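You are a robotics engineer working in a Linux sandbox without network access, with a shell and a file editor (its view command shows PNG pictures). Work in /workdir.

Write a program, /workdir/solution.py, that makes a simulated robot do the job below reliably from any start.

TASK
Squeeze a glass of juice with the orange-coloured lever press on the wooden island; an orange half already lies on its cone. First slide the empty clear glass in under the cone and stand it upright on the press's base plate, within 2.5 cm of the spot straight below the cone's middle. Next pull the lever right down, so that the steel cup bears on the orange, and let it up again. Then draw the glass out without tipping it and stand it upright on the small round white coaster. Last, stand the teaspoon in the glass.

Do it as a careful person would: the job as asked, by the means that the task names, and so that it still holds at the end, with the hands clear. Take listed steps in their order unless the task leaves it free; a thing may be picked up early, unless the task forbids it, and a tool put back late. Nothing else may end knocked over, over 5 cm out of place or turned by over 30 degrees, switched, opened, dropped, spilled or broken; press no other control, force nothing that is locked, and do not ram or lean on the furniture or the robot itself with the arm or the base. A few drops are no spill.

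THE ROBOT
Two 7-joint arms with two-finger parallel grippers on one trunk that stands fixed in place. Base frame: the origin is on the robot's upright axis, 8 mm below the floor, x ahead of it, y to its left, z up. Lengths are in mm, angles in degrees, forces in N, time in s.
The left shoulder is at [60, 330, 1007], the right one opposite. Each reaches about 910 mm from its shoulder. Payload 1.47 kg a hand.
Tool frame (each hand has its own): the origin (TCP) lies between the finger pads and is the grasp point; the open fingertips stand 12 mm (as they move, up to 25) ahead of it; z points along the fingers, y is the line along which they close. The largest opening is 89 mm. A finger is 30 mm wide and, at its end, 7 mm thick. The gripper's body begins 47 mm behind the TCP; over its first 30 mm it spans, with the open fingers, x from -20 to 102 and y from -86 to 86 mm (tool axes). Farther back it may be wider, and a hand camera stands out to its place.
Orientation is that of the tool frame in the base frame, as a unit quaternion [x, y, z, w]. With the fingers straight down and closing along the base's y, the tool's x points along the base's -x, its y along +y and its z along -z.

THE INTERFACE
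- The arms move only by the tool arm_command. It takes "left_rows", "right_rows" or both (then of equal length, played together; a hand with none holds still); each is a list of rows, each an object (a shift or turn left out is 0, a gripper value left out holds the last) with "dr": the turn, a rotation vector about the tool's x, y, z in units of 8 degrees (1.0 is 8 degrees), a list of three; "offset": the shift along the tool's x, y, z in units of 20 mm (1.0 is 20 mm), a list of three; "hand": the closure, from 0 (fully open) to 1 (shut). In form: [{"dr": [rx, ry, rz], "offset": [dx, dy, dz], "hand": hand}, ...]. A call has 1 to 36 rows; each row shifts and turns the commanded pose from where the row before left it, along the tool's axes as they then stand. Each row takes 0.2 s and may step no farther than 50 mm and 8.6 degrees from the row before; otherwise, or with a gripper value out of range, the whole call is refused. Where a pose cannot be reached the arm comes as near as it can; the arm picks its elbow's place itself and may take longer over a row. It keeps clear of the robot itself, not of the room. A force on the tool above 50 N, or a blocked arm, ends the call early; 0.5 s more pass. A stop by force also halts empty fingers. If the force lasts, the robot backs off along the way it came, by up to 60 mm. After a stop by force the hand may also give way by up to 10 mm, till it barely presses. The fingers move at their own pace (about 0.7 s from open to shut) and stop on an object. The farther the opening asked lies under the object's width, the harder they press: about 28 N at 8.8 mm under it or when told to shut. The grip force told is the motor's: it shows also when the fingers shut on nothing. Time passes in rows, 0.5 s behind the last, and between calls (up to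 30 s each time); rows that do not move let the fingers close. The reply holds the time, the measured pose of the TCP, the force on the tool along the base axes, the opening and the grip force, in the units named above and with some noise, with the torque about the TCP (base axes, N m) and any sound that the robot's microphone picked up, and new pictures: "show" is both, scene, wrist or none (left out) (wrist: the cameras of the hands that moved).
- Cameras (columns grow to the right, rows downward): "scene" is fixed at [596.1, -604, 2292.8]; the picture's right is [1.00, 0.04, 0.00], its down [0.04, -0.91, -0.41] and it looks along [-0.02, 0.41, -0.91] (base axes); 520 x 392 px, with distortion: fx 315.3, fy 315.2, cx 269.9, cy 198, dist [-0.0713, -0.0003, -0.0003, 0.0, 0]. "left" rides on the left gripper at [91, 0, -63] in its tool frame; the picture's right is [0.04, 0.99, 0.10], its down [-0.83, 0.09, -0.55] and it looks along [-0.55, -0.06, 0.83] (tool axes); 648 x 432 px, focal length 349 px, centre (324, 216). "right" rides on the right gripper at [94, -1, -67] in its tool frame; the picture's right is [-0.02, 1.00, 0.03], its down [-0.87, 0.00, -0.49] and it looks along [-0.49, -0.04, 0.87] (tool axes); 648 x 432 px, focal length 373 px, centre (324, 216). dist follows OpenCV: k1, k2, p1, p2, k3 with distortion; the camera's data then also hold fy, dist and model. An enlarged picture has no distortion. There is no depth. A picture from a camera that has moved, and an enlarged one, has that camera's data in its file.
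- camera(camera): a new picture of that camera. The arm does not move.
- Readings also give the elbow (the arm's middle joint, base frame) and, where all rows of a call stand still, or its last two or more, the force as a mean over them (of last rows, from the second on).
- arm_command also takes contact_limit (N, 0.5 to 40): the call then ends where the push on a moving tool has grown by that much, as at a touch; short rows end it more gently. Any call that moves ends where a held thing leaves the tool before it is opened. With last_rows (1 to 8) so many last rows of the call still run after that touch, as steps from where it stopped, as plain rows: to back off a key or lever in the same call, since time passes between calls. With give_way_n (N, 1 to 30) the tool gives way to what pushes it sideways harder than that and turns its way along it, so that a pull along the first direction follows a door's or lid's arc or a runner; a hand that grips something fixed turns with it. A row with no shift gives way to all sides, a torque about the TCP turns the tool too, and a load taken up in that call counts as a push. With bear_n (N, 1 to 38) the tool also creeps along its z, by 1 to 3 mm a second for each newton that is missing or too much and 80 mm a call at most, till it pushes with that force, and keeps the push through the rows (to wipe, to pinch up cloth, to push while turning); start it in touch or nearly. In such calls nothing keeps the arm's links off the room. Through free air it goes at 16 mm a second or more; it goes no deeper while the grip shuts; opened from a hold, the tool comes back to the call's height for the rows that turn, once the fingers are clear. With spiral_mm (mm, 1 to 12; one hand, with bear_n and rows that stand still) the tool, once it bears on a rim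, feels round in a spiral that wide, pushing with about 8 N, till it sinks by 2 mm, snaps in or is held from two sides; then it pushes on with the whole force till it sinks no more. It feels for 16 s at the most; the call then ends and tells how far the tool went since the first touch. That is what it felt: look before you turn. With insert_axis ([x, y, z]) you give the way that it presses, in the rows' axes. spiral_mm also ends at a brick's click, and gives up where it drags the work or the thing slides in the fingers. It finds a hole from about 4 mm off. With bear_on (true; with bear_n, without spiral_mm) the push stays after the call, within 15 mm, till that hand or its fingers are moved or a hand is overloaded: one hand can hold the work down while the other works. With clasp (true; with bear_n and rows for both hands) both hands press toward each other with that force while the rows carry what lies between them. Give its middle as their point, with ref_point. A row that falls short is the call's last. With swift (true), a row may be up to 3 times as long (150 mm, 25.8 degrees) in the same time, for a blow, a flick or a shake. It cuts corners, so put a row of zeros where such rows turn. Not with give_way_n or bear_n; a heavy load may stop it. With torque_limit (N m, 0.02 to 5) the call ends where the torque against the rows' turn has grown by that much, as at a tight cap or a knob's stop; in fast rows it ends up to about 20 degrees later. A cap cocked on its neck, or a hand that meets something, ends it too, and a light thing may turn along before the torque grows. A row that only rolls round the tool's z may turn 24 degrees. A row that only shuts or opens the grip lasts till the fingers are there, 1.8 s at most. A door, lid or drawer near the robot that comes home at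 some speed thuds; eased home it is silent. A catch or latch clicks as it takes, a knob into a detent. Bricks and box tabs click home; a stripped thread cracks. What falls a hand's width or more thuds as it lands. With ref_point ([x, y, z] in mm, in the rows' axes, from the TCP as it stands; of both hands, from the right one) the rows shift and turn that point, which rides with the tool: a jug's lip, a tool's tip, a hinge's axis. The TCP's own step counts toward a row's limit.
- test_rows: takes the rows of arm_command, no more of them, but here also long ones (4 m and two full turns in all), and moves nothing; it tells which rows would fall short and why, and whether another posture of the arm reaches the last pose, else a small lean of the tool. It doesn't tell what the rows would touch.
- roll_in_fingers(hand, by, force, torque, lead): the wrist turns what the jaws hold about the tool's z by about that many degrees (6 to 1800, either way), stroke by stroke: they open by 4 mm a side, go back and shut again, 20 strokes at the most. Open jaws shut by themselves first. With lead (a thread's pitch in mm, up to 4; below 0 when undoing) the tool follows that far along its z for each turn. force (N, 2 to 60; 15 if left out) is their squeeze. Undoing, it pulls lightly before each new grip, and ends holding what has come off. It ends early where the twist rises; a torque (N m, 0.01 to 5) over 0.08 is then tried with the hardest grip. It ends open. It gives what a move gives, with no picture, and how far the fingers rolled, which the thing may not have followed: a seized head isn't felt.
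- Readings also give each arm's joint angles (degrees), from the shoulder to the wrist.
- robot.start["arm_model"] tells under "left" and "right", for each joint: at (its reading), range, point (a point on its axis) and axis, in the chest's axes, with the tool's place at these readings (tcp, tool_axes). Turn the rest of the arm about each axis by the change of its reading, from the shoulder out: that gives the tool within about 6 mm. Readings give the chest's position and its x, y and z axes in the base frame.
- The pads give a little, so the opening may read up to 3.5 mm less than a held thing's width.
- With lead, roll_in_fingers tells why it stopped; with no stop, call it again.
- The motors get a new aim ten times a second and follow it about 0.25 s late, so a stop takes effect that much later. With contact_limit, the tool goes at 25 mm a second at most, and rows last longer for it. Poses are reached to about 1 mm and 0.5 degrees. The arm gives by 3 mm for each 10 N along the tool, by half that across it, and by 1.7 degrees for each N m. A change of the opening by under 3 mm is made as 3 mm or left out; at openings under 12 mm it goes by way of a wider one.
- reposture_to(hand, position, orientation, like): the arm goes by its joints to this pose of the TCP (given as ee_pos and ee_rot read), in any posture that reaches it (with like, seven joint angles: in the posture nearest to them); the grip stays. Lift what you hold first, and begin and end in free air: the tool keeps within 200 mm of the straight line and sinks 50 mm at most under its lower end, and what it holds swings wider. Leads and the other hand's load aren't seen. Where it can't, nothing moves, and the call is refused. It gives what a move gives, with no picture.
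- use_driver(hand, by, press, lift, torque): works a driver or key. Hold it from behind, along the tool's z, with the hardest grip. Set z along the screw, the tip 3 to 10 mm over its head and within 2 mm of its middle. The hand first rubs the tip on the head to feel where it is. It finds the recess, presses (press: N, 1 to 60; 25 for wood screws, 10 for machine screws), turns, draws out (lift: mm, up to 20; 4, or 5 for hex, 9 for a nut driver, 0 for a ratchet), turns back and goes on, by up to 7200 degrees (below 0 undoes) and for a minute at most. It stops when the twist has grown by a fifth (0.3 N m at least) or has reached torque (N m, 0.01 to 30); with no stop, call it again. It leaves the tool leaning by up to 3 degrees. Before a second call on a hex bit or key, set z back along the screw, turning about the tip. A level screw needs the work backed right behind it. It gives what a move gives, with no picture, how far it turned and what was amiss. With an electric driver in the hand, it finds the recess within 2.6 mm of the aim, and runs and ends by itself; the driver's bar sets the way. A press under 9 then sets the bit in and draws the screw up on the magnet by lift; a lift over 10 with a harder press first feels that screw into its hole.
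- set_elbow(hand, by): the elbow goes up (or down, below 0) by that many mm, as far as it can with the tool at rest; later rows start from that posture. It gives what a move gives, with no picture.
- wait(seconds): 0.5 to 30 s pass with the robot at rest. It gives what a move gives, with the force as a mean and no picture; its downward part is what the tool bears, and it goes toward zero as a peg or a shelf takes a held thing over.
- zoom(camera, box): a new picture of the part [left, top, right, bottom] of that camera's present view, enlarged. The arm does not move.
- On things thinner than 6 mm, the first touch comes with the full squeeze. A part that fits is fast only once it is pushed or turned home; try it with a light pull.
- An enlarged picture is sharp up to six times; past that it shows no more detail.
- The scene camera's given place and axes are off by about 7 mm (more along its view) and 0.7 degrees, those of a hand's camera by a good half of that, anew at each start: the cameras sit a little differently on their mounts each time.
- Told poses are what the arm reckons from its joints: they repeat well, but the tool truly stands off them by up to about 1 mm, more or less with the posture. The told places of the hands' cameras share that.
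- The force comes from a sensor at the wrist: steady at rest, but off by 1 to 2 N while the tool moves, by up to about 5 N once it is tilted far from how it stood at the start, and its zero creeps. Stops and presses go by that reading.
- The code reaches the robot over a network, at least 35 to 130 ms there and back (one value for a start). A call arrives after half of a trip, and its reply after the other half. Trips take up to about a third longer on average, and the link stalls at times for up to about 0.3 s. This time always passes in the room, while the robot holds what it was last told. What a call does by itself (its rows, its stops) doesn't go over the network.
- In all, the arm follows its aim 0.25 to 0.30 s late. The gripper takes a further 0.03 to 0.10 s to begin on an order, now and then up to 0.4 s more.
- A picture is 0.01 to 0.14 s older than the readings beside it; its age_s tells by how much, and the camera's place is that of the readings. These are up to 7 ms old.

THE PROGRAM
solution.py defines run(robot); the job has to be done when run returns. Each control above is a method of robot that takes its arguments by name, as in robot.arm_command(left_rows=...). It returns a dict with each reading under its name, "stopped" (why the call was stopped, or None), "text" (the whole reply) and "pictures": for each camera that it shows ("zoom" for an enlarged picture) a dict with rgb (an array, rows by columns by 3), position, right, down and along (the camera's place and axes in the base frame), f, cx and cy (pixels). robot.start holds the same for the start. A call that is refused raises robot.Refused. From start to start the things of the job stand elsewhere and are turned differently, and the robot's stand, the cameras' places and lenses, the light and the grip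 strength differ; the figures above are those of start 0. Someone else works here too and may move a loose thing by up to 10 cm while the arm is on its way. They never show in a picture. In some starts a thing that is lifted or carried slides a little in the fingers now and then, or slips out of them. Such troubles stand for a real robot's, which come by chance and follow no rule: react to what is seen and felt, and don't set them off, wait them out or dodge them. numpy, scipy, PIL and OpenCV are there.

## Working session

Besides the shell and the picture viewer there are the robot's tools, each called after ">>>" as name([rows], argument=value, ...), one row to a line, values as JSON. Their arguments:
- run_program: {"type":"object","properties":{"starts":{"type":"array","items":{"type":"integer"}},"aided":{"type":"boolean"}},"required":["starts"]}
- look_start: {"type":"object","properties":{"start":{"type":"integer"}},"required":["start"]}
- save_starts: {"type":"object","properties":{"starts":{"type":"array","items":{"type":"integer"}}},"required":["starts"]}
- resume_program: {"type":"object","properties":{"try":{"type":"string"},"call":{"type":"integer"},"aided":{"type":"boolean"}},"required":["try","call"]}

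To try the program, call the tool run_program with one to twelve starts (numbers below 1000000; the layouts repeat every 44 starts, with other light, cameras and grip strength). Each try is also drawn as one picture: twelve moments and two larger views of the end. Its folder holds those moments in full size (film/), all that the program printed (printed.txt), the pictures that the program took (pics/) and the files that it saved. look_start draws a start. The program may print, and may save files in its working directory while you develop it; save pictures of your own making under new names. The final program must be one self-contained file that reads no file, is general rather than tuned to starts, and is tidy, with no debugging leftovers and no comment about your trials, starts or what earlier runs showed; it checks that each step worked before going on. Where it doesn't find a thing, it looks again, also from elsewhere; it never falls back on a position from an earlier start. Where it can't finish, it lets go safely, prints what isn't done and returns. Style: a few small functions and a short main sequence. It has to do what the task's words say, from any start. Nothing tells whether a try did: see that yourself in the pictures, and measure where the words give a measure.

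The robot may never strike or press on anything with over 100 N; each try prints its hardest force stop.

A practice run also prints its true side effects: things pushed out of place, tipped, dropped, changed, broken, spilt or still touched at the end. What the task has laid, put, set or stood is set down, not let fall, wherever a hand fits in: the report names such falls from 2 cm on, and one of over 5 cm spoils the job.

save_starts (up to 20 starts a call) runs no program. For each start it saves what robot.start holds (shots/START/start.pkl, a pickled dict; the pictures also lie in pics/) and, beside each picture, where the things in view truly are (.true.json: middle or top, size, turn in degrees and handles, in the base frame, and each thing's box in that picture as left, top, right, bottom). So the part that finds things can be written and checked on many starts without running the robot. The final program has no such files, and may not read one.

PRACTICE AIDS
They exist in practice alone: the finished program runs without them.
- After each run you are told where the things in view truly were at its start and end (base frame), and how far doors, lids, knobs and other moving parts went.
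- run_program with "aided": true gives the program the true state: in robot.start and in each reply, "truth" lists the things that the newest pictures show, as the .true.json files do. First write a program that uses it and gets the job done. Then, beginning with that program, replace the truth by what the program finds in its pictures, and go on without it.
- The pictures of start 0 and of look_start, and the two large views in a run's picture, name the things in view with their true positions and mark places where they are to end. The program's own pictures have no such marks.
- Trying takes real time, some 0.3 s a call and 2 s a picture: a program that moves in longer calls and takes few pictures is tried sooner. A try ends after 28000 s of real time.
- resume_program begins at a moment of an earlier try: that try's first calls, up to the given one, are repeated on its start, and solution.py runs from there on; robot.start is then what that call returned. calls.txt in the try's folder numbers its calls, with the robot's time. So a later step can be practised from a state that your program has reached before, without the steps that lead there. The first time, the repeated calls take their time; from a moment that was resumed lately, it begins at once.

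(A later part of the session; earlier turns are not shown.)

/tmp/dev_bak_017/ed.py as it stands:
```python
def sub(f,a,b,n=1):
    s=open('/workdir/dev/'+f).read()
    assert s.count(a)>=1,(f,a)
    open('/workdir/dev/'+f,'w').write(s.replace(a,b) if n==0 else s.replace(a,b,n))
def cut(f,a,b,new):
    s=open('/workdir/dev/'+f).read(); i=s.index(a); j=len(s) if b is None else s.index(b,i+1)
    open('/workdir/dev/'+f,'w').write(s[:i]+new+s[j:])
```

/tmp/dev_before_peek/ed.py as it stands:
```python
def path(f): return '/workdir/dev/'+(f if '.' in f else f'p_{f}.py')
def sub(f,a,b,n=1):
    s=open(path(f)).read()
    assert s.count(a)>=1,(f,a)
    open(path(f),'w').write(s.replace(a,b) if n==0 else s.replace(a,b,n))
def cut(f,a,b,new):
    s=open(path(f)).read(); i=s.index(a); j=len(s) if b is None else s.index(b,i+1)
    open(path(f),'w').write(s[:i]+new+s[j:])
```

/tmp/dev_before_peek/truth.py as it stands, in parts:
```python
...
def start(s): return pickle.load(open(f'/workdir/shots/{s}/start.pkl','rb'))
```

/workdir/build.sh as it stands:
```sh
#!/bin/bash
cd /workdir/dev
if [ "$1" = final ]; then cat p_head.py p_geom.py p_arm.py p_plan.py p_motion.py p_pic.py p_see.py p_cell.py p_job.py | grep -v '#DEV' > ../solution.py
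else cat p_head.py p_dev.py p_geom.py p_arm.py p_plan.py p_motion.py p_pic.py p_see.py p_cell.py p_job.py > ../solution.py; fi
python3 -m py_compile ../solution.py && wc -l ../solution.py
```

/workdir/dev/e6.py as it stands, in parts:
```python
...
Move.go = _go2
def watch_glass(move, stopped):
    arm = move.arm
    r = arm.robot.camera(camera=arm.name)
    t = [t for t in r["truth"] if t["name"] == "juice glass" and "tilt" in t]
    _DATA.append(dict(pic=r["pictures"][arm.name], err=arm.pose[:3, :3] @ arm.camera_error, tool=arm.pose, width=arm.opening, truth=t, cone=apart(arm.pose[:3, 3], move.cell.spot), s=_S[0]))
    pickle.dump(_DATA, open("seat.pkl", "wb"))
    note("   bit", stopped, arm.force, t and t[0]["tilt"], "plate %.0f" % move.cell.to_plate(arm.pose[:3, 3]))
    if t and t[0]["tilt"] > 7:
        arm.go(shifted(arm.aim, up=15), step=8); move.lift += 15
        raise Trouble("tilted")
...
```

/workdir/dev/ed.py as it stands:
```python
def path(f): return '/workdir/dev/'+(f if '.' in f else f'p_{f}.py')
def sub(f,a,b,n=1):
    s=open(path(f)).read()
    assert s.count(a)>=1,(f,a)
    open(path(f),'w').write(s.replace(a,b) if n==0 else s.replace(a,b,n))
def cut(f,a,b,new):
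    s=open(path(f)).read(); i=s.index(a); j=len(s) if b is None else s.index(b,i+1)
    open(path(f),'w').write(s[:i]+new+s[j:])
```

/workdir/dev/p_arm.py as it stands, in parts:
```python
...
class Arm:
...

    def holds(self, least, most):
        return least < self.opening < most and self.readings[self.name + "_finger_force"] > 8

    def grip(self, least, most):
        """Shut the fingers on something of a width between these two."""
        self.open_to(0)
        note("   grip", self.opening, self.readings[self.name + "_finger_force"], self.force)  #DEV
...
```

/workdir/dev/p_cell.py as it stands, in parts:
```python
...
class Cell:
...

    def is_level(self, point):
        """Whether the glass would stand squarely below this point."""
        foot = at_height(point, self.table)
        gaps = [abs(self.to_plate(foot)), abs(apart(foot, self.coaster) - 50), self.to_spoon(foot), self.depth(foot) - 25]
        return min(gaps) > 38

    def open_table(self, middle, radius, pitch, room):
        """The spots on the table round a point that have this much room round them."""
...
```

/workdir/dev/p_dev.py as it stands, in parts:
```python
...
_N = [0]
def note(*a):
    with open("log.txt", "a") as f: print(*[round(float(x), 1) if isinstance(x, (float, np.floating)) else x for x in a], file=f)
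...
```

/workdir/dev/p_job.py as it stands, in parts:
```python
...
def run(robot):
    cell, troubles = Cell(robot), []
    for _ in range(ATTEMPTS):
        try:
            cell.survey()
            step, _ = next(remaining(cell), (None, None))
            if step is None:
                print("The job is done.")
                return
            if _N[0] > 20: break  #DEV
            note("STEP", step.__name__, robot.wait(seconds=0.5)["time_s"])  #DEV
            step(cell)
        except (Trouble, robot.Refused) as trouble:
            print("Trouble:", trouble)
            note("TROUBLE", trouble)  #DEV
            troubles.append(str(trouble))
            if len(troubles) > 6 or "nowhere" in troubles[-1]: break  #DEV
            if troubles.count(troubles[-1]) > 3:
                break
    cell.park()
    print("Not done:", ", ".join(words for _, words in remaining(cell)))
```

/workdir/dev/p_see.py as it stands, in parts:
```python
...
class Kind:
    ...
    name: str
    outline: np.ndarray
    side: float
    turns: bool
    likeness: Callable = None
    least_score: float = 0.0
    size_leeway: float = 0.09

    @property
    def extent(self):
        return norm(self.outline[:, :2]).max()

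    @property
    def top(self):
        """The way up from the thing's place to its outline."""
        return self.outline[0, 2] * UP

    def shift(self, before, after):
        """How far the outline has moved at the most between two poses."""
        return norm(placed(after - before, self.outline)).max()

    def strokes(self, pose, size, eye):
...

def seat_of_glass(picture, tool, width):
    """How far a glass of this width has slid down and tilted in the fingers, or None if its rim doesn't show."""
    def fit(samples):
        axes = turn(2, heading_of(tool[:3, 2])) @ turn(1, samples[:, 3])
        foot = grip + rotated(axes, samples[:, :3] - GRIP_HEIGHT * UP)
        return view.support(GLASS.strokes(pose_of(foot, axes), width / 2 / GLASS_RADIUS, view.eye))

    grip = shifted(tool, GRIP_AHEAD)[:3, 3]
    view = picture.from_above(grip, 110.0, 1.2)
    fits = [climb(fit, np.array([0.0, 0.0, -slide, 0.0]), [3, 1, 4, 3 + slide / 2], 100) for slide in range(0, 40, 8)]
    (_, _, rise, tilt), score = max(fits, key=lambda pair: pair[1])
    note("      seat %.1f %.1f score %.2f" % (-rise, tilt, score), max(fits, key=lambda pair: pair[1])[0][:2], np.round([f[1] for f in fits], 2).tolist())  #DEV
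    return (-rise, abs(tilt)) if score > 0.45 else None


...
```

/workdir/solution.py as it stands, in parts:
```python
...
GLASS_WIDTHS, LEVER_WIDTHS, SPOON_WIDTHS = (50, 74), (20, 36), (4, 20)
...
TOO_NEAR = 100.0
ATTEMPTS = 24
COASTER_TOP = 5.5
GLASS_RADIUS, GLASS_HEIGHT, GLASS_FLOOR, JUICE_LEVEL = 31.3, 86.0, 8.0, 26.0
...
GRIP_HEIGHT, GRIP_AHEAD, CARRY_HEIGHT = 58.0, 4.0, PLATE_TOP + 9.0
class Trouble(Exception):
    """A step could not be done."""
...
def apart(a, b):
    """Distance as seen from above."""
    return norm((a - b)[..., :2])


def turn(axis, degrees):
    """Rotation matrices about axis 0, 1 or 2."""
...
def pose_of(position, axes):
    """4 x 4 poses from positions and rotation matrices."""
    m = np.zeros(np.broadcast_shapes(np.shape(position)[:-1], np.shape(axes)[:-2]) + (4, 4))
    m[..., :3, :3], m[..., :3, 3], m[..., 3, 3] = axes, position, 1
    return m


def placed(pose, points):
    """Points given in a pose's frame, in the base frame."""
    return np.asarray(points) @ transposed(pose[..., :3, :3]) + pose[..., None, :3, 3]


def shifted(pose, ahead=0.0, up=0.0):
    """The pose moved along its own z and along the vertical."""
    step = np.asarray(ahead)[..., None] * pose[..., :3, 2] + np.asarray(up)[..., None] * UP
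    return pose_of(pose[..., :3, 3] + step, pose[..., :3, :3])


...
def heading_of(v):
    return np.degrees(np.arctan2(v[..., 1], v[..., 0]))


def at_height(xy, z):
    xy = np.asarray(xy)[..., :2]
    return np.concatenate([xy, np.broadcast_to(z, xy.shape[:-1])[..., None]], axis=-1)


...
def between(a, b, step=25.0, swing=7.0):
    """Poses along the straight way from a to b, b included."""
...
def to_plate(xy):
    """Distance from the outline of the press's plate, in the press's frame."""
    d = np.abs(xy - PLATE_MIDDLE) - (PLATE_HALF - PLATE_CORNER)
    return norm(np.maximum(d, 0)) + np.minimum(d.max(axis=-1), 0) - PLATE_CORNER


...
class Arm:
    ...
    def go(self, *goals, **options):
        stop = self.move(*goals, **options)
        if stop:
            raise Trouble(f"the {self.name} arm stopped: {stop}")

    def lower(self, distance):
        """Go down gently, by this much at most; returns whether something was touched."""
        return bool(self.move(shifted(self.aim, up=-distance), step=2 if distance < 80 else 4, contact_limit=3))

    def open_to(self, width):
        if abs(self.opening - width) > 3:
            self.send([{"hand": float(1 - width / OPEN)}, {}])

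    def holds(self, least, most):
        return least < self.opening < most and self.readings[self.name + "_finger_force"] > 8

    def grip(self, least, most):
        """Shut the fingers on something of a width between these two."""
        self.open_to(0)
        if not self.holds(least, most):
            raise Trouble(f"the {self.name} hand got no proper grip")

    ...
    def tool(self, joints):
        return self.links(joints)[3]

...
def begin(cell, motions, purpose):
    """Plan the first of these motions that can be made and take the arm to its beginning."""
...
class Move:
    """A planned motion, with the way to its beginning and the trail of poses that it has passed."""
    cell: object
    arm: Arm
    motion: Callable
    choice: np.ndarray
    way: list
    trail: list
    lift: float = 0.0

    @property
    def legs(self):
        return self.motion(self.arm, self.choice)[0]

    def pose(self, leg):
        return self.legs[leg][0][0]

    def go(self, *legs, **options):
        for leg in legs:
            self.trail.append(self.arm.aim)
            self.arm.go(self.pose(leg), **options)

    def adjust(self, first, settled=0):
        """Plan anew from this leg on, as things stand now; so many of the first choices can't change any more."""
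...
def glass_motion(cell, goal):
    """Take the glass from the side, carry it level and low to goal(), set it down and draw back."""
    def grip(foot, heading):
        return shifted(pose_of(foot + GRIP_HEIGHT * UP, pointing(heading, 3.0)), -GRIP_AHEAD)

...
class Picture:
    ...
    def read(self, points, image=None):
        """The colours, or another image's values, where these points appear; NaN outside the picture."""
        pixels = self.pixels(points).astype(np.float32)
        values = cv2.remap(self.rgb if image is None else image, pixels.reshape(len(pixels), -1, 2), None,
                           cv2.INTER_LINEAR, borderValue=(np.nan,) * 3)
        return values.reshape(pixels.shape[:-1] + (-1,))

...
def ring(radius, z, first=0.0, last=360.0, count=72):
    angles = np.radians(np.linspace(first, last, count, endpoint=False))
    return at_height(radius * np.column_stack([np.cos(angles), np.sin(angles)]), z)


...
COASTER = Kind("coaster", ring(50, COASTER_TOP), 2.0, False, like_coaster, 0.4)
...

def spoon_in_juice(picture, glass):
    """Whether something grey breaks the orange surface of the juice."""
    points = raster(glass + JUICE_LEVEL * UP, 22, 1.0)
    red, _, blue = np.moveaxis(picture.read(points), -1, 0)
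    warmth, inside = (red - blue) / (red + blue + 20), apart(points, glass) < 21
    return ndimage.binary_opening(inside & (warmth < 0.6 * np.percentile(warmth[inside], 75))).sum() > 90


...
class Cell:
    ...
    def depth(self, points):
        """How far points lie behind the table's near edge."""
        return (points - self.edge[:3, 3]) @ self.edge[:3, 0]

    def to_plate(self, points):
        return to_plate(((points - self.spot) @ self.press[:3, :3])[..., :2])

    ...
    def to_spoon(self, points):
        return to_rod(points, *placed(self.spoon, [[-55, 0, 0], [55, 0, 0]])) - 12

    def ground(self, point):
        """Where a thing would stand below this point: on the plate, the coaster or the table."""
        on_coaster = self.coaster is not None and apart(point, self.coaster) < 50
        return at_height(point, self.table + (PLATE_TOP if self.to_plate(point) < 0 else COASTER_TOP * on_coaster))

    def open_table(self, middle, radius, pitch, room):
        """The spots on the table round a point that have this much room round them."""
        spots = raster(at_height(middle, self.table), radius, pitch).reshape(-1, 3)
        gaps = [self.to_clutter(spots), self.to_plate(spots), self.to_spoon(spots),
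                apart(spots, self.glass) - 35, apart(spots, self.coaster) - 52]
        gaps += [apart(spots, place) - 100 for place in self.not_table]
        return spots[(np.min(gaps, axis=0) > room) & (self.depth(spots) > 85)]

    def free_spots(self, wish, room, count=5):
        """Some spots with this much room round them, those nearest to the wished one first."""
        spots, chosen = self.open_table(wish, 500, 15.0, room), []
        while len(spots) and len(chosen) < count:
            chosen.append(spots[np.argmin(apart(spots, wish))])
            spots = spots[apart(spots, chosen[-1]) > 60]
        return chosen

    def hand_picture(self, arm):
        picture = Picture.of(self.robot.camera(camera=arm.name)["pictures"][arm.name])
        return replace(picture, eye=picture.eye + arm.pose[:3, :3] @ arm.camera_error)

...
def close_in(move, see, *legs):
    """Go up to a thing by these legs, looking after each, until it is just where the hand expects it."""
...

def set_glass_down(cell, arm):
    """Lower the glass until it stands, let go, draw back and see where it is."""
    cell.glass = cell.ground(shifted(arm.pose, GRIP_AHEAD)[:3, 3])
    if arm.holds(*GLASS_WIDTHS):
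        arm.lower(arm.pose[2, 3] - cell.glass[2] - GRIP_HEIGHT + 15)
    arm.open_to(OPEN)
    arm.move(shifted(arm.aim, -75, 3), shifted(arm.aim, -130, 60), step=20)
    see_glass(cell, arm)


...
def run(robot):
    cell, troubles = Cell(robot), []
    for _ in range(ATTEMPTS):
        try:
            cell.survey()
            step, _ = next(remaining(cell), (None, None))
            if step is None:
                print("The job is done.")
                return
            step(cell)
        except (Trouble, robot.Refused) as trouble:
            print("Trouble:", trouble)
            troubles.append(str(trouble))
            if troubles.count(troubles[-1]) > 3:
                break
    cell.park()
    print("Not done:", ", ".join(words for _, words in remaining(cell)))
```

```bash
cd /workdir && python3 - <<'E'
exec(open('dev/ed.py').read())
cut('see','def seat_of_glass(','def spoon_in_juice(','''def hangs_low(picture, tool, width):
    """Whether the dark line of the rim shows a held glass of this width well below its place in the fingers."""
    light = np.log(cv2.GaussianBlur(picture.rgb.max(axis=-1), (0, 0), 1) + 20)
    lines = np.minimum(2 * cv2.morphologyEx(light, cv2.MORPH_BLACKHAT, np.ones((21, 21))), 1)
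    foot = pose_of(shifted(tool, GRIP_AHEAD, -GRIP_HEIGHT)[:3, 3], turn(2, heading_of(tool[:3, 2])))
    far_rim = ring(GLASS_RADIUS + 1, GLASS_HEIGHT, -70, 72) * width / 2 / GLASS_RADIUS
    shifts = np.mgrid[-6:7, -2:3, -40:7].reshape(3, -1).T
    fits = np.nan_to_num(picture.read(placed(foot, far_rim + shifts[:, None]), lines)).mean(axis=(1, 2))
    note("      low %.2f" % (fits.max() - fits[shifts[:, 2] >= -8].max()), "fit %.2f" % fits.max(), shifts[np.argmax(fits)])  #DEV
    return fits.max() > fits[shifts[:, 2] >= -8].max() + 0.25


''')
cut('cell','    def is_level(','    def open_table(','''    def is_level(self, point):
        """Whether the glass would stand squarely below this point."""
        foot = at_height(point, self.table)
        edges = [self.to_plate(foot), apart(foot, self.coaster) - COASTER.extent, self.to_spoon(foot)]
        return np.abs(edges).min() > 35 and self.depth(foot) > 50

''')
cut('job','def watch_glass(','def set_glass_down(','''def carrying_way(move, watch_goal):
    """The poses, a few centimetres apart, that take the lifted glass to its goal, which is watched on the way."""
    for leg in ("out", "via", "entry", "entry", "over"):
        if leg == "entry":
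            watch_goal()
            move.adjust(leg, settled=1)
        yield from between(move.arm.aim, move.pose(leg), 30.0, 12.0)
        note("  ", leg, move.arm.pose[:3, 3], "w", move.arm.opening, "F", move.arm.force)  #DEV


def reach_level_ground(move):
    """Take the held glass to the nearest place on its way where it can stand squarely."""
    arm, legs = move.arm, [move.pose(leg) for leg in ("lifted", "out", "via", "entry", "over")]
    way = [arm.aim] + [pose for a, b in zip(legs, legs[1:]) for pose in between(a, b, 5.0, 2.0)]
    level = [pose for pose in way if move.cell.is_level(shifted(pose, GRIP_AHEAD)[:3, 3])]
    nearest = min(level + [legs[0], legs[-1]], key=lambda pose: apart(pose[:3, 3], arm.aim[:3, 3]))
    note("   level", apart(nearest[:3, 3], arm.aim[:3, 3]))  #DEV
    if nearest is not arm.aim:
        arm.move(shifted(arm.aim, up=6), shifted(nearest, up=6), step=5, swing=2, contact_limit=8)


def carry_glass(cell, goal, watch_goal):
    """Carry the glass to goal(); where no arm reaches both places, put it down between the arms.

    A glass that slides in the fingers or meets something is stood down on the way, to be taken anew.
    """
    def looks_low():
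        return hangs_low(cell.hand_picture(arm), arm.pose, arm.opening)

    between_arms = [lambda spot=spot: spot for spot in cell.free_spots(cell.edge[:3, 3] + 130 * cell.edge[:3, 0], 60)]
    move = begin(cell, [glass_motion(cell, place) for place in [goal] + between_arms], "carry the glass")
    arm = move.arm
    close_in(move, see_glass, "near", "close")
    move.go("take", step=12)
    try:
        arm.grip(*GLASS_WIDTHS)
        looked_right = not looks_low()
        move.go("lifted", step=8)
        for pose in carrying_way(move, watch_goal):
            arm.go(pose, step=5, swing=2, contact_limit=4)
            if not arm.holds(*GLASS_WIDTHS) or looked_right and looks_low():
                raise Trouble("the glass has slid in the fingers")
    except Trouble:
        if arm.holds(*GLASS_WIDTHS):
            reach_level_ground(move)
        raise
    finally:
        set_glass_down(cell, arm)


''')
sub('plan','''    trail: list
    lift: float = 0.0
''','''    trail: list
''')
sub('job','''            step(cell)
''','''            step(cell)
            troubles.clear()
''')
sub('job','troubles.count(troubles[-1]) > 3','troubles.count(troubles[-1]) > RETRIES')
sub('job','''            if len(troubles) > 6 or "nowhere" in troubles[-1]: break  #DEV''','''            if len(troubles) > 7 or "nowhere" in troubles[-1]: break  #DEV''')
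sub('job','if _N[0] > 20: break','if _N[0] > 26: break')
sub('head','ATTEMPTS = 24','ATTEMPTS, RETRIES = 32, 5')
E
grep -n "lift\b" dev/p_*.py | cut -c1-170; ./build.sh; grep -v DEV solution.py | awk 'length>120' | cut -c1-60
cat > dev/e7.py <<'E'


_K = [0, 0]
_way = carrying_way
def carrying_way(move, watch_goal):
    """Test: regrip the glass higher up on level ground at a chosen place, as after a slide."""
    cell, arm, done = move.cell, move.arm, False
    _K[0] += 1
    seed = int(arm.robot.start["pictures"]["scene"]["position"][0]) + _K[0]
    for pose in _way(move, watch_goal):
        p, q = shifted(arm.aim, GRIP_AHEAD)[:3, 3], shifted(pose, GRIP_AHEAD)[:3, 3]
        if not done and _K[0] % 2 and _K[1] < 3 and cell.is_level(p) and not cell.is_level(q):
            done = True; _K[1] += 1
            s = min([26.0, 14.0, 20.0][seed % 3], p[2] - GRIP_HEIGHT - cell.ground(p)[2] + 1)
            here = arm.aim
            arm.lower(45); arm.open_to(78); arm.go(shifted(arm.aim, up=s), step=8); arm.grip(*GLASS_WIDTHS); arm.go(here, step=8)
            note("FAKE", s, "plate", cell.to_plate(p), "coaster", apart(p, cell.coaster))
        yield pose
_set = set_glass_down
def set_glass_down(cell, arm):
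    note("BEFORE", [(t["centre"], t["tilt"]) for t in cell.robot.camera(camera=arm.name)["truth"] if t["name"] == "juice glass" and "tilt" in t], "plate", cell.to_plate(arm.pose[:3, 3]), "coaster", apart(arm.pose[:3, 3], cell.coaster))
    _set(cell, arm)
E
cat dev/e7.py >> solution.py
```

```text
dev/p_job.py:237:    """Lay the spoon, if it is still held, where this leg has it, and lift the hand off the table."""
1616 ../solution.py
    with open("log.txt", "a") as f: print(*[round(float(x), 
    im = np.nan_to_num((picture or cell.scene).from_above(ce
```

>>> run_program(starts=[41,87,49,82,78,60], aided=true)

```text
start 41: the program ran to its end; ended at 653 s after 472 calls; force stops 0; side effects: none; picture: runs/034_start41/film.png
truly, at the start (base frame, mm): juice glass middle [746.0, 453.0, 949.0], turned 109.0 degrees; citrus press cup stand top [503.0, 680.0, 925.0], turned -172.0 degrees; citrus press lever middle [523.0, 770.0, 1420.0], turned to -0.0 degrees (shut 0.0, open 85.0); coaster middle [808.0, 228.0, 910.0], turned -86.0 degrees; teaspoon middle [792.0, 380.0, 910.0], turned -131.0 degrees; juice glass top [746.0, 453.0, 915.0], turned 109.0 degrees; citrus press cup middle [502.0, 686.0, 1200.0], slid to 0.0 (shut 0.0, open 78.0); orange half middle [503.0, 680.0, 1097.0], turned 118.0 degrees
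truly, at the end (base frame, mm): juice glass middle [800.0, 218.0, 955.0], turned 61.0 degrees; citrus press cup stand top [503.0, 680.0, 925.0], turned -172.0 degrees; citrus press lever middle [523.0, 770.0, 1420.0], turned to -0.0 degrees (shut 0.0, open 85.0); coaster middle [808.0, 228.0, 910.0], turned -86.0 degrees; teaspoon middle [808.0, 227.0, 973.0], turned -134.0 degrees; juice glass top [800.0, 218.0, 921.0], turned 61.0 degrees
truly, parts that move: citrus press lever turns from 0 (shut) to 85 (open) degrees: -0 at the start, -0 to 85 on the way, -0 at the end; citrus press cup slides from 0 (shut) to 78 (open) mm: 0 at the start, 0 to 77 on the way, 0 at the end; cutlery drawer slides from 0 (shut) to 360 (open) mm: 0 at the start, 0 to 0 on the way, 0 at the end; spice drawer slides from 0 (shut) to 360 (open) mm: 0 at the start, 0 to 0 on the way, 0 at the end; kitchen scale tare button slides from 0 (shut) to 2 (open) mm: -0 at the start, -0 to -0 on the way, -0 at the end; utensil drawer slides from 0 (shut) to 360 (open) mm: 0 at the start, 0 to 0 on the way, 0 at the end
Trouble: the glass has slid in the fingers
Trouble: the glass has slid in the fingers
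Trouble: the glass has slid in the fingers
The job is done.

start 87: the program ran to its end; ended at 468 s after 339 calls; force stops 0; side effects: none; picture: runs/034_start87/film.png
truly, at the start (base frame, mm): juice glass middle [645.0, 198.0, 938.0], turned -22.0 degrees; citrus press cup stand top [549.0, 419.0, 912.0], turned 150.0 degrees; citrus press lever middle [620.0, 478.0, 1408.0], turned to -0.0 degrees (shut 0.0, open 85.0); coaster middle [533.0, -172.0, 897.0], turned -103.0 degrees; teaspoon middle [513.0, -62.0, 897.0], turned 175.0 degrees; juice glass top [645.0, 198.0, 903.0], turned -22.0 degrees; citrus press cup middle [552.0, 425.0, 1187.0], slid to 0.0 (shut 0.0, open 78.0); orange half middle [549.0, 419.0, 1084.0], turned 80.0 degrees; citrus press middle [559.0, 437.0, 1081.0], turned -30.0 degrees
truly, at the end (base frame, mm): juice glass middle [535.0, -166.0, 943.0], turned -14.0 degrees; citrus press lever middle [620.0, 478.0, 1408.0], turned to -0.0 degrees (shut 0.0, open 85.0); coaster middle [533.0, -172.0, 897.0], turned -103.0 degrees; teaspoon middle [541.0, -177.0, 962.0], turned 117.0 degrees; juice glass top [535.0, -166.0, 908.0], turned -14.0 degrees
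truly, parts that move: citrus press lever turns from 0 (shut) to 85 (open) degrees: -0 at the start, -0 to 85 on the way, -0 at the end; citrus press cup slides from 0 (shut) to 78 (open) mm: 0 at the start, 0 to 77 on the way, 0 at the end; cutlery drawer slides from 0 (shut) to 360 (open) mm: 0 at the start, 0 to 0 on the way, 0 at the end; utensil drawer slides from 0 (shut) to 360 (open) mm: 39.2 at the start, 39.2 to 39.2 on the way, 39.2 at the end; kitchen scale tare button slides from 0 (shut) to 2 (open) mm: -0 at the start, -0 to -0 on the way, -0 at the end; wrap drawer slides from 0 (shut) to 360 (open) mm: 0 at the start, 0 to 0 on the way, 0 at the end; spice drawer slides from 0 (shut) to 360 (open) mm: 0 at the start, 0 to 0 on the way, 0 at the end
Trouble: the left arm stopped: stopped in row 5 (left hand): the force on the tool changed by as much as was asked; the commanded pose now lies on the row's line, as far along as the tool got
Trouble: the glass has slid in the fingers
The job is done.

start 49: the program ran to its end; ended at 528 s after 382 calls; force stops 0; side effects: none; picture: runs/034_start49/film.png
truly, at the start (base frame, mm): juice glass middle [373.0, -460.0, 942.0], turned -131.0 degrees; citrus press cup stand top [650.0, -248.0, 918.0], turned 108.0 degrees; citrus press lever middle [743.0, -252.0, 1414.0], turned to -0.0 degrees (shut 0.0, open 85.0); coaster middle [306.0, -579.0, 903.0], turned -129.0 degrees; teaspoon middle [383.0, -719.0, 903.0], turned -4.0 degrees; juice glass top [373.0, -460.0, 909.0], turned -131.0 degrees; citrus press cup middle [656.0, -246.0, 1193.0], slid to 0.0 (shut 0.0, open 78.0); orange half middle [650.0, -248.0, 1090.0], turned 38.0 degrees; rice beaker middle [544.0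, -559.0, 951.0], turned 67.0 degrees; citrus press middle [669.0, -242.0, 1088.0], turned -72.0 degrees
truly, at the end (base frame, mm): juice glass middle [305.0, -574.0, 948.0], turned -173.0 degrees; citrus press cup stand top [650.0, -250.0, 918.0], turned 109.0 degrees; citrus press lever middle [742.0, -253.0, 1414.0], turned to -0.0 degrees (shut 0.0, open 85.0); coaster middle [306.0, -579.0, 903.0], turned -129.0 degrees; teaspoon middle [297.0, -583.0, 966.0], turned 46.0 degrees; juice glass top [305.0, -574.0, 915.0], turned -173.0 degrees
truly, parts that move: citrus press lever turns from 0 (shut) to 85 (open) degrees: -0 at the start, -0 to 84.3 on the way, -0 at the end; citrus press cup slides from 0 (shut) to 78 (open) mm: 0 at the start, 0 to 76.3 on the way, 0 at the end; utensil drawer slides from 0 (shut) to 360 (open) mm: 66.3 at the start, 66.3 to 66.3 on the way, 66.3 at the end; kitchen scale tare button slides from 0 (shut) to 2 (open) mm: -0 at the start, -0 to -0 on the way, -0 at the end; dial turns from 0 (shut) to 355 (open) degrees: 0 at the start, 0 to 0 on the way, 0 at the end; mixer whisk turns from 0 (shut) to 180 (open) degrees: -0 at the start, -0 to -0 on the way, -0 at the end; wrap drawer slides from 0 (shut) to 360 (open) mm: 0 at the start, 0 to 0 on the way, 0 at the end; spice drawer slides from 0 (shut) to 360 (open) mm: 0 at the start, 0 to 0 on the way, 0 at the end
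Trouble: the glass has slid in the fingers
Trouble: the glass has slid in the fingers
Trouble: the right arm stopped: stopped in row 6 (right hand): the held thing left the tool; the commanded pose is now the measured one
The job is done.

start 82: the program ran to its end; ended at 479 s after 334 calls; force stops 0; side effects: none; picture: runs/034_start82/film.png
truly, at the start (base frame, mm): juice glass middle [816.0, 57.0, 941.0], turned 32.0 degrees; citrus press cup stand top [736.0, 270.0, 915.0], turned 149.0 degrees; citrus press lever middle [808.0, 328.0, 1410.0], turned to -0.0 degrees (shut 0.0, open 85.0); coaster middle [640.0, -10.0, 900.0], turned 133.0 degrees; teaspoon middle [721.0, -299.0, 900.0], turned -146.0 degrees; juice glass top [816.0, 57.0, 906.0], turned 32.0 degrees; citrus press cup middle [739.0, 275.0, 1190.0], slid to 0.0 (shut 0.0, open 78.0); orange half middle [736.0, 270.0, 1087.0], turned 79.0 degrees
truly, at the end (base frame, mm): juice glass middle [637.0, -15.0, 947.0], turned 68.0 degrees; citrus press cup stand top [736.0, 270.0, 915.0], turned 149.0 degrees; citrus press lever middle [808.0, 328.0, 1410.0], turned to -0.0 degrees (shut 0.0, open 85.0); coaster middle [640.0, -10.0, 900.0], turned 133.0 degrees; teaspoon middle [633.0, -3.0, 966.0], turned -80.0 degrees; juice glass top [637.0, -15.0, 911.0], turned 68.0 degrees
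truly, parts that move: citrus press lever turns from 0 (shut) to 85 (open) degrees: -0 at the start, -0 to 85 on the way, -0 at the end; citrus press cup slides from 0 (shut) to 78 (open) mm: 0 at the start, 0 to 77 on the way, 0 at the end; cutlery drawer slides from 0 (shut) to 360 (open) mm: 0 at the start, 0 to 0 on the way, 0 at the end; spice drawer slides from 0 (shut) to 360 (open) mm: 0 at the start, 0 to 0 on the way, 0 at the end; kitchen scale tare button slides from 0 (shut) to 2 (open) mm: -0 at the start, -0 to -0 on the way, -0 at the end; utensil drawer slides from 0 (shut) to 360 (open) mm: 47.9 at the start, 47.9 to 47.9 on the way, 47.9 at the end
Trouble: the glass has slid in the fingers
Trouble: the glass has slid in the fingers
The job is done.

start 78: the program ran to its end; ended at 532 s after 370 calls; force stops 0; side effects: none; picture: runs/034_start78/film.png
truly, at the start (base frame, mm): juice glass middle [381.0, -42.0, 949.0], turned 111.0 degrees; citrus press cup stand top [527.0, 255.0, 923.0], turned 157.0 degrees; citrus press lever middle [590.0, 322.0, 1419.0], turned to -0.0 degrees (shut 0.0, open 85.0); coaster middle [409.0, -267.0, 908.0], turned 62.0 degrees; teaspoon middle [560.0, -403.0, 908.0], turned -111.0 degrees; juice glass top [381.0, -42.0, 914.0], turned 111.0 degrees; citrus press cup middle [529.0, 260.0, 1198.0], slid to 0.0 (shut 0.0, open 78.0); orange half middle [527.0, 255.0, 1095.0], turned 87.0 degrees; citrus press middle [535.0, 273.0, 1093.0], turned -23.0 degrees
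truly, at the end (base frame, mm): juice glass middle [405.0, -265.0, 955.0], turned 48.0 degrees; citrus press cup stand top [527.0, 255.0, 923.0], turned 157.0 degrees; citrus press lever middle [590.0, 322.0, 1419.0], turned to -0.0 degrees (shut 0.0, open 85.0); coaster middle [409.0, -267.0, 908.0], turned 62.0 degrees; teaspoon middle [401.0, -253.0, 973.0], turned -68.0 degrees; juice glass top [405.0, -265.0, 920.0], turned 48.0 degrees
truly, parts that move: citrus press lever turns from 0 (shut) to 85 (open) degrees: -0 at the start, -0 to 85 on the way, -0 at the end; citrus press cup slides from 0 (shut) to 78 (open) mm: 0 at the start, 0 to 77 on the way, 0 at the end; cutlery drawer slides from 0 (shut) to 360 (open) mm: 0 at the start, 0 to 0 on the way, 0 at the end; utensil drawer slides from 0 (shut) to 360 (open) mm: 0 at the start, 0 to 0 on the way, 0 at the end; kitchen scale tare button slides from 0 (shut) to 2 (open) mm: -0 at the start, -0 to -0 on the way, -0 at the end; spice drawer slides from 0 (shut) to 360 (open) mm: 51.8 at the start, 51.8 to 51.8 on the way, 51.8 at the end
Trouble: the glass has slid in the fingers
Trouble: the glass has slid in the fingers
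The job is done.

start 60: the program ran to its end; ended at 580 s after 416 calls; force stops 0; side effects: none; picture: runs/034_start60/film.png
truly, at the start (base frame, mm): juice glass middle [521.0, -99.0, 945.0], turned -112.0 degrees; citrus press cup stand top [669.0, 132.0, 920.0], turned 156.0 degrees; citrus press lever middle [733.0, 199.0, 1416.0], turned to -0.0 degrees (shut 0.0, open 85.0); coaster middle [565.0, -262.0, 905.0], turned 34.0 degrees; teaspoon middle [651.0, -392.0, 905.0], turned 157.0 degrees; juice glass top [521.0, -99.0, 911.0], turned -112.0 degrees; citrus press cup middle [671.0, 138.0, 1195.0], slid to 0.0 (shut 0.0, open 78.0); orange half middle [669.0, 132.0, 1092.0], turned 86.0 degrees
truly, at the end (base frame, mm): juice glass middle [562.0, -271.0, 951.0], turned -157.0 degrees; citrus press cup stand top [669.0, 132.0, 920.0], turned 156.0 degrees; citrus press lever middle [733.0, 199.0, 1416.0], turned to -0.0 degrees (shut 0.0, open 85.0); coaster middle [562.0, -270.0, 905.0], turned 34.0 degrees; teaspoon middle [563.0, -258.0, 969.0], turned -96.0 degrees; juice glass top [562.0, -271.0, 917.0], turned -157.0 degrees
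truly, parts that move: citrus press lever turns from 0 (shut) to 85 (open) degrees: -0 at the start, -0 to 85 on the way, -0 at the end; citrus press cup slides from 0 (shut) to 78 (open) mm: 0 at the start, 0 to 77 on the way, 0 at the end; cutlery drawer slides from 0 (shut) to 360 (open) mm: 0 at the start, 0 to 0 on the way, 0 at the end; utensil drawer slides from 0 (shut) to 360 (open) mm: 0 at the start, 0 to 0 on the way, 0 at the end; kitchen scale tare button slides from 0 (shut) to 2 (open) mm: -0 at the start, -0 to -0 on the way, -0 at the end; wrap drawer slides from 0 (shut) to 360 (open) mm: 0 at the start, 0 to 0 on the way, 0 at the end; spice drawer slides from 0 (shut) to 360 (open) mm: 0 at the start, 0 to 0 on the way, 0 at the end
Trouble: the glass has slid in the fingers
Trouble: the glass has slid in the fingers
Trouble: the glass has slid in the fingers
Trouble: the left arm stopped: stopped in row 6 (left hand): the force on the tool changed by as much as was asked; the commanded pose now lies on the row's line, as far along as the tool got
The job is done.
```

```bash
cd /workdir && cp bak/solution_final_029.py solution.py; for s in 41 87 49 82 78 60; do echo == $s; grep -E "FAKE|BEFORE|level|TROUBLE|STEP put_glass|   down" runs/034_start$s/log.txt | cut -c1-84 | sed 's/put_glass_//; s/the glass has//; s/ in the fingers//' | tr '\n' '|' | sed 's/STEP/\n/g; s/  */ /g'; echo; done; grep -h " low " runs/034_*/log.txt | awk '{printf "%.1f\n", $2}' | sort -n | uniq -c | tr '\n' ';'
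```

```text
== 41

 under_cone 89.2|FAKE 26.0 plate 35.3 coaster 371.2| level 27.4|BEFORE [([590.0, 544.0, 958.0], 13)] plate 40.1 coaster 366.7| down True 30.0 [-0.2 -0.6 0.4]|TROUBLE slid|
 under_cone 151.5|BEFORE [([502.0, 676.0, 976.0], 1)] plate -83.3 coaster 516.0| down True 0.9 [ 0.2 -0.4 0.2]|
 on_coaster 307.9|FAKE 12.8 plate -53.5 coaster 485.4| level 4.7|BEFORE [([548.0, 618.0, 975.0], 0)] plate -31.1 coaster 459.4| down True 11.2 [ 0.4 -0.7 -0.3]|TROUBLE slid|
 on_coaster 363.1|BEFORE [([354.0, 631.0, 987.0], 4)] plate 67.3 coaster 607.2| down True -7.4 [ 0.8 -0.5 -2. ]|
 on_coaster 438.1| level 0.0|BEFORE [([353.0, 626.0, 954.0], 3)] plate 69.7 coaster 608.0| down True 23.7 [ 0.7 -0.3 -0.7]|TROUBLE slid|
 on_coaster 468.9|BEFORE [([800.0, 218.0, 974.0], 1)] plate 423.3 coaster 10.1| down True -0.1 [ 1. -0.8 -1. ]|
== 87

 under_cone 97.7|FAKE 26.0 plate 37.6 coaster 458.1| level 14.0|BEFORE [([607.0, 278.0, 945.0], 0)] plate 37.9 coaster 454.8| down True 25.0 [ 0.4 -0.2 0.7]|TROUBLE the left arm stopped: stopped in row 5 (left hand): the force on the tool ch|
 under_cone 154.7|BEFORE [([550.0, 411.0, 964.0], 0)] plate -80.6 coaster 580.7| down True -2.0 [ 0.7 1.8 -2. ]|
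 on_coaster 297.2|FAKE 12.8 plate -45.0 coaster 531.7| level 18.8|BEFORE [([525.0, 355.0, 962.0], 1)] plate -34.3 coaster 522.0| down True 11.9 [0.6 0.3 0.2]|TROUBLE slid|
 on_coaster 346.5|BEFORE [([535.0, -167.0, 967.0], 0)] plate 471.3 coaster 3.7| down True 1.9 [ 0.7 0.7 -2.5]|
== 49

 under_cone 106.7|FAKE 14.0 plate 37.3 coaster 344.8| level 24.5|BEFORE [([519.0, -323.0, 952.0], 5)] plate 32.7 coaster 351.3| down True 25.2 [-0.1 -0.4 -0.6]|TROUBLE slid|
 under_cone 173.1|BEFORE [([645.0, -253.0, 969.0], 0)] plate -80.0 coaster 474.3| down True 1.0 [2.4 0.5 1.2]|
 on_coaster 334.2|FAKE 12.8 plate -47.9 coaster 412.7| level 14.1|BEFORE [([591.0, -292.0, 968.0], 0)] plate -31.9 coaster 396.8| down True 11.1 [2.7 0.6 0.9]|TROUBLE slid|
 on_coaster 390.1|BEFORE [([306.0, -574.0, 967.0], 0)] plate 356.3 coaster 6.0| down True 1.2 [2.4 0.5 0.4]|TROUBLE the right arm stopped: stopped in row 6 (right hand): the held thing left th|
== 82

 under_cone 97.8| level 0.0|BEFORE [([781.0, 106.0, 949.0], 12)] plate 56.1 coaster 167.7| down True 22.6 [ 3. -2. 3.5]|TROUBLE slid|
 under_cone 139.0|BEFORE [([737.0, 267.0, 974.0], 2)] plate -83.5 coaster 290.1| down True -5.9 [ 2.6 -1.2 3.2]|
 on_coaster 318.1|FAKE 11.4 plate -58.2 coaster 310.7| level 6.3|BEFORE [([704.0, 301.0, 964.0], 0)] plate -34.8 coaster 323.4| down True 12.3 [ 2.6 -2.7 -0.2]|TROUBLE slid|
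 on_coaster 360.0|BEFORE [([637.0, -15.0, 967.0], 0)] plate 191.6 coaster 4.1| down True -0.2 [ 2.4 -2.2 -0.9]|
== 78

 under_cone 145.8|FAKE 14.0 plate 50.7 coaster 373.4| level 10.6|BEFORE [([498.0, 115.0, 970.0], 4)] plate 38.7 coaster 384.1| down True 15.3 [0.8 0.3 0. ]|TROUBLE slid|
 under_cone 209.2|BEFORE [([530.0, 251.0, 975.0], 1)] plate -80.2 coaster 521.3| down True 0.7 [ 0.6 0.6 -0.1]|
 on_coaster 364.1|FAKE 12.8 plate -49.5 coaster 480.5| level 14.1|BEFORE [([517.0, 188.0, 972.0], 0)] plate -33.6 coaster 464.2| down True 13.6 [ 0.7 0.6 -0.2]|TROUBLE slid|
 on_coaster 414.3|BEFORE [([405.0, -265.0, 979.0], 0)] plate 429.6 coaster 4.4| down True -0.5 [ 0.7 0.4 -0.3]|
== 60

 under_cone 105.3|FAKE 14.0 plate 59.8 coaster 243.1| level 4.9|BEFORE [([625.0, -4.0, 965.0], 0)] plate 40.0 coaster 261.3| down True 15.0 [0.6 0. 0.1]|TROUBLE slid|
 under_cone 162.1|BEFORE [([663.0, 127.0, 971.0], 0)] plate -83.9 coaster 397.3| down True -0.2 [0.9 0. 0.4]|
 on_coaster 335.9|FAKE 12.8 plate -51.7 coaster 352.4| level 9.4|BEFORE [([670.0, 54.0, 963.0], 0)] plate -33.4 coaster 333.3| down True 19.8 [1.1 0.2 1. ]|TROUBLE slid|
 on_coaster 383.8|BEFORE [([660.0, 29.0, 963.0], 0)] plate -2.6 coaster 302.6|TROUBLE slid|
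 on_coaster 417.1|FAKE 20.0 plate 210.6 coaster 88.9| level 20.1|BEFORE [([591.0, -173.0, 948.0], 4)] plate 211.3 coaster 88.6| down True 29.8 [ 0.5 -0.1 0.9]|TROUBLE the left arm stopped: stopped in row 6 (left hand): the force on the tool ch|
 on_coaster 485.3|BEFORE [([561.0, -270.0, 973.0], 1)] plate 310.8 coaster 3.5| down True 1.0 [ 0.7 0.5 -0.2]|
    267 0.0;      1 0.1;      1 0.3;      4 0.4;      2 0.5;      1 0.6;      3 0.8;      1 0.9;
```

```bash
cd /workdir && awk '/STEP put_glass_on_coaster 383/{p=1} p{print}' runs/034_start60/log.txt | head -42 | cut -c1-150; awk '$2>390 && $2<412' runs/034_start60/calls.txt | tr '\n' ';'; echo;  awk '/STEP put_glass_on_coaster 468/{p=1} p{print}' runs/034_start41/log.txt | grep -v " low " | head -24 | cut -c1-130
```

```text
STEP put_glass_on_coaster 383.8
plan glass_motion right 1.7 400 [0.35, 0.39, -0.29, -0.6, 0.31, -0.5]
      see glass hand [667.4  51.5 921.8] off [-0.6 -2.3] h 0.0 size 1.014 score 0.58
   near [640.3 -27.9 989.4] w 88.8 F [0.5 0.5 0.3]
      see glass hand [667.4  52.9 921.8] off [0.  1.4] h 0.0 size 0.993 score 0.58
   close [650.6   2.9 982.2] w 88.8 F [0.3 0.3 0. ]
      see glass hand [667.3  53.3 921.8] off [-0.1  0.4] h 0.0 size 0.994 score 0.55
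   take [665.9  49.2 979.6] w 88.8 F [0.2 0.3 0.4]
   grip 62.0 23.9 [0.6 0.4 0.3]
      low 0.00 fit 0.46 [-3  0  2]
   lifted [665.8  49.3 988.3] w 62.0 F [ 0.5  0.3 -2. ]
BEFORE [([660.0, 29.0, 963.0], 0)] plate -2.6 coaster 302.6
TRUE [{'name': 'juice glass', 'centre': [660.0, 30.0, 963.0], 'size': [65.0, 63.0, 86.0], 'yaw': -109.0, 'tilt': 0, 'foot_top_z': [920.0, 1006.0]}, {'
      see glass hand [658.   27.4 921.8] off [-1.  -0.7] h 0.0 size 1.014 score 0.59
TROUBLE the glass has slid in the fingers
park right 0.8 [-7.  2.  2.  0.  3. -2. -4.]
      see press scene [674.1 151.1 903.8] off [0.1 0.6] h -24.1 size 1.002 score 0.52
      see glass scene [658.3  29.4 921.8] off [0.3 2. ] h 0.0 size 1.003 score 0.64
      see coaster scene [ 563.3 -263.1  903.8] off [0. 0.] h 0.0 size 1.024 score 0.82
      see spoon scene [ 648.1 -393.7  903.8] off [ 0.2 -0.1] h -23.4 size 1.001 score 0.71
STEP put_glass_on_coaster 417.1
plan glass_motion left 2.1 400 [0.65, 0.42, -0.23, -0.25, 0.15, 0.88]
      see glass hand [658.4  28.8 921.8] off [ 0.2 -0.6] h 0.0 size 1.007 score 0.50
   near [601.6 -29.8 992.6] w 88.8 F [0.8 0.3 1. ]
      see glass hand [657.5  27.8 921.8] off [-1. -1.] h 0.0 size 0.988 score 0.55
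   close [622.1  -9.4 985.9] w 88.8 F [0.2 0.2 1.2]
      see glass hand [657.8  28.8 921.8] off [0.3 1. ] h 0.0 size 0.988 score 0.51
   take [657.1  26.1 984. ] w 88.8 F [0.5 0.3 1.2]
   grip 62.4 24.6 [0.6 0.1 1.4]
      low 0.00 fit 0.64 [ 2  0 -8]
   lifted [657.   26.2 992.4] w 62.4 F [ 0.4  0.8 -0.8]
      low 0.00 fit 0.63 [ 2  0 -8]
   out [657.4  26.3 993. ] w 62.4 F [ 0.4  0.7 -0.8]
      low 0.00 fit 0.66 [ 0  0 -7]
      low 0.00 fit 0.64 [ 1  0 -8]
      low 0.00 fit 0.64 [ 2  0 -8]
      low 0.00 fit 0.61 [ 2  0 -8]
      low 0.00 fit 0.63 [ 0  0 -7]
      low 0.00 fit 0.61 [ 2  1 -8]
   via [ 604.2 -122.8  991.5] w 62.4 F [ 0.5  0.3 -1. ]
      see coaster scene [ 563.3 -263.2  903.8] off [-0. -0.] h 0.0 size 1.024 score 0.62
      low 0.00 fit 0.66 [ 2  0 -8]
278 391.2 s arm_command;279 391.3 s camera;280 393.2 s arm_command;281 393.3 s camera;282 394.9 s arm_command;283 395.0 s camera;284 396.9 s arm_command;285 398.9 s arm_command;286 399.0 s camera;287 400.1 s arm_command;288 402.1 s arm_command;289 402.2 s camera;290 403.4 s arm_command;291 405.9 s arm_command;292 406.0 s camera;293 406.1 s camera;
STEP put_glass_on_coaster 468.9
plan glass_motion left 2.5 400 [-0.55, -0.35, -0.39, 0.57, 0.78, 0.96]
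      see glass hand [348.4 623.6 907.7] off [ -7.2 -15.2] h 0.0 size 0.998 score 0.52
   near [268.6 647.  974.9] w 88.8 F [ 0.5 -0.6  0. ]
      see glass hand [348.2 623.3 907.7] off [-0.2 -0.3] h 0.0 size 0.995 score 0.53
   close [298.5 637.6 968.9] w 88.8 F [ 0.5 -0.6 -0.2]
      see glass hand [349.1 623.1 907.7] off [ 0.9 -0.2] h 0.0 size 0.992 score 0.54
   take [345.8 624.4 966.5] w 88.8 F [ 0.3 -0.3 -0.2]
   grip 62.3 27.9 [ 0.7 -0.3  3.1]
   lifted [345.2 623.8 992.6] w 62.3 F [ 0.6 -0.6 -2.4]
   out [345.2 624.  992.4] w 62.3 F [ 0.5 -0.6 -2.3]
   via [557.6 455.2 991.9] w 62.1 F [ 0.5 -0.5 -2.4]
      see coaster scene [805.3 224.9 907.7] off [-0.  -0.2] h 0.0 size 0.964 score 0.80
   entry [795.9 220.9 990.8] w 62.1 F [ 0.7 -0.4 -2.2]
      see coaster scene [726.7 291.5 907.7] off [-78.5  66.6] h 0.0 size 0.923 score 0.12
   entry [795.8 221.4 990.5] w 62.1 F [ 0.8 -0.3 -2.2]
   over [795.8 221.4 990.5] w 62.1 F [ 0.7 -0.3 -2.3]
BEFORE [([800.0, 218.0, 974.0], 1)] plate 423.3 coaster 10.1
      > 533.6 ['stopped in row 13 (left hand): the force on the tool changed by as much as was asked; ']
   down True -0.1 [ 1.  -0.8 -1. ]
TRUE [{'name': 'juice glass', 'centre': [800.0, 218.0, 955.0], 'size': [64.0, 62.0, 85.0], 'yaw': 61.0, 'tilt': 0, 'foot_top_z': [
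      see glass hand [798.  216.7 913.2] off [-0.5 -1.7] h 0.0 size 0.989 score 0.58
park left 0.8 [ 19.  11.  -0.   1.  -9. -10.  15.]
      see press scene [499.6 696.7 907.7] off [ 0.  -1.1] h 8.1 size 0.984 score 0.33
```

```bash
cd /workdir && cat > solution.py <<'E'
def run(robot):
    s = robot.start
    for i in range(4):
        print(s["time_s"], s.get("stopped"), "w", s["right_width"], "F", s["right_force"], "grip", s["right_finger_force"])
        s = robot.wait(seconds=0.5)
E
```

```text
(no output)
```

>>> resume_program(try="034_start60", call=288)

```text
start 60: the program ran to its end; ended at 406 s after 4 calls; force stops 0; side effects: juice glass is still touched; picture: runs/035_start60/film.png
truly, at the start (base frame, mm): juice glass middle [521.0, -99.0, 945.0], turned -112.0 degrees; citrus press cup stand top [669.0, 132.0, 920.0], turned 156.0 degrees; citrus press lever middle [733.0, 199.0, 1416.0], turned to -0.0 degrees (shut 0.0, open 85.0); coaster middle [565.0, -262.0, 905.0], turned 34.0 degrees; teaspoon middle [651.0, -392.0, 905.0], turned 157.0 degrees; juice glass top [521.0, -99.0, 911.0], turned -112.0 degrees; citrus press cup middle [671.0, 138.0, 1195.0], slid to 0.0 (shut 0.0, open 78.0); orange half middle [669.0, 132.0, 1092.0], turned 86.0 degrees
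truly, at the end (base frame, mm): juice glass middle [660.0, 29.0, 963.0], turned -109.0 degrees; citrus press lever middle [733.0, 199.0, 1416.0], turned to -0.0 degrees (shut 0.0, open 85.0); coaster middle [565.0, -262.0, 905.0], turned 34.0 degrees; teaspoon middle [651.0, -392.0, 905.0], turned 157.0 degrees; juice glass top [660.0, 29.0, 929.0], turned -109.0 degrees; orange half middle [669.0, 132.0, 1089.0], turned 86.0 degrees; citrus press middle [677.0, 151.0, 1090.0], turned -24.0 degrees; citrus press cup middle [671.0, 138.0, 1195.0], slid to 0.0 (shut 0.0, open 78.0); spice drawer middle [694.0, -54.0, 747.0], slid to 0.0 (shut 0.0, open 360.0); rice beaker middle [808.0, -193.0, 952.0], turned 85.0 degrees; lettuce leaf middle [886.0, 222.0, 922.0], turned 89.0 degrees; salad dish middle [911.0, 220.0, 922.0], turned 85.0 degrees; lettuce leaf middle [936.0, 218.0, 922.0], turned 85.0 degrees; piece of pasta dough middle [997.0, -27.0, 919.0], turned 88.0 degrees; lunch plate middle [1022.0, -30.0, 911.0], turned 85.0 degrees; piece of pasta dough middle [1047.0, -35.0, 921.0], turned 85.0 degrees
truly, parts that move: citrus press lever turns from 0 (shut) to 85 (open) degrees: -0 at the start, -0 to 85 on the way, -0 at the end; citrus press cup slides from 0 (shut) to 78 (open) mm: 0 at the start, 0 to 77 on the way, 0 at the end; cutlery drawer slides from 0 (shut) to 360 (open) mm: 0 at the start, 0 to 0 on the way, 0 at the end; utensil drawer slides from 0 (shut) to 360 (open) mm: 0 at the start, 0 to 0 on the way, 0 at the end; kitchen scale tare button slides from 0 (shut) to 2 (open) mm: -0 at the start, -0 to -0 on the way, -0 at the end; wrap drawer slides from 0 (shut) to 360 (open) mm: 0 at the start, 0 to 0 on the way, 0 at the end; spice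 drawer slides from 0 (shut) to 360 (open) mm: 0 at the start, 0 to 0 on the way, 0 at the end
402.1 None w 62.8 F [0.5, 0.8, 0.0] grip 5.7
403.2 None w 62.8 F [0.2, 0.5, -0.2] grip 23.5
404.3 None w 62.8 F [0.4, 0.6, -0.3] grip 23.3
405.4 None w 62.8 F [0.4, 0.6, -0.2] grip 23.0
```

```bash
cd /workdir && python3 - <<'E'
exec(open('dev/ed.py').read())
sub('arm','''    def holds(self, least, most):
        return least < self.opening < most and self.readings[self.name + "_finger_force"] > 8
''','''    def holds(self, least, most):
        """Whether the fingers press on something of such a width; a grip that has gone slack is renewed first."""
        if least < self.opening < most and self.slack:
            self.open_to(0)
        return least < self.opening < most and not self.slack
''')
sub('arm','''    @property
    def force(self):''','''    @property
    def slack(self):
        return self.readings[self.name + "_finger_force"] < 8

    @property
    def force(self):''')
E
./build.sh final; awk 'length>120' solution.py; grep -c -E "DEV|note\(|truth" solution.py; cp solution.py bak/solution_final_036.py; ls runs | sed 's/.*start//' | sort -nu | tail -8 | tr '\n' ' '
```

```text
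1581 ../solution.py
0
92 93 94 100 102 103 107 111 
```

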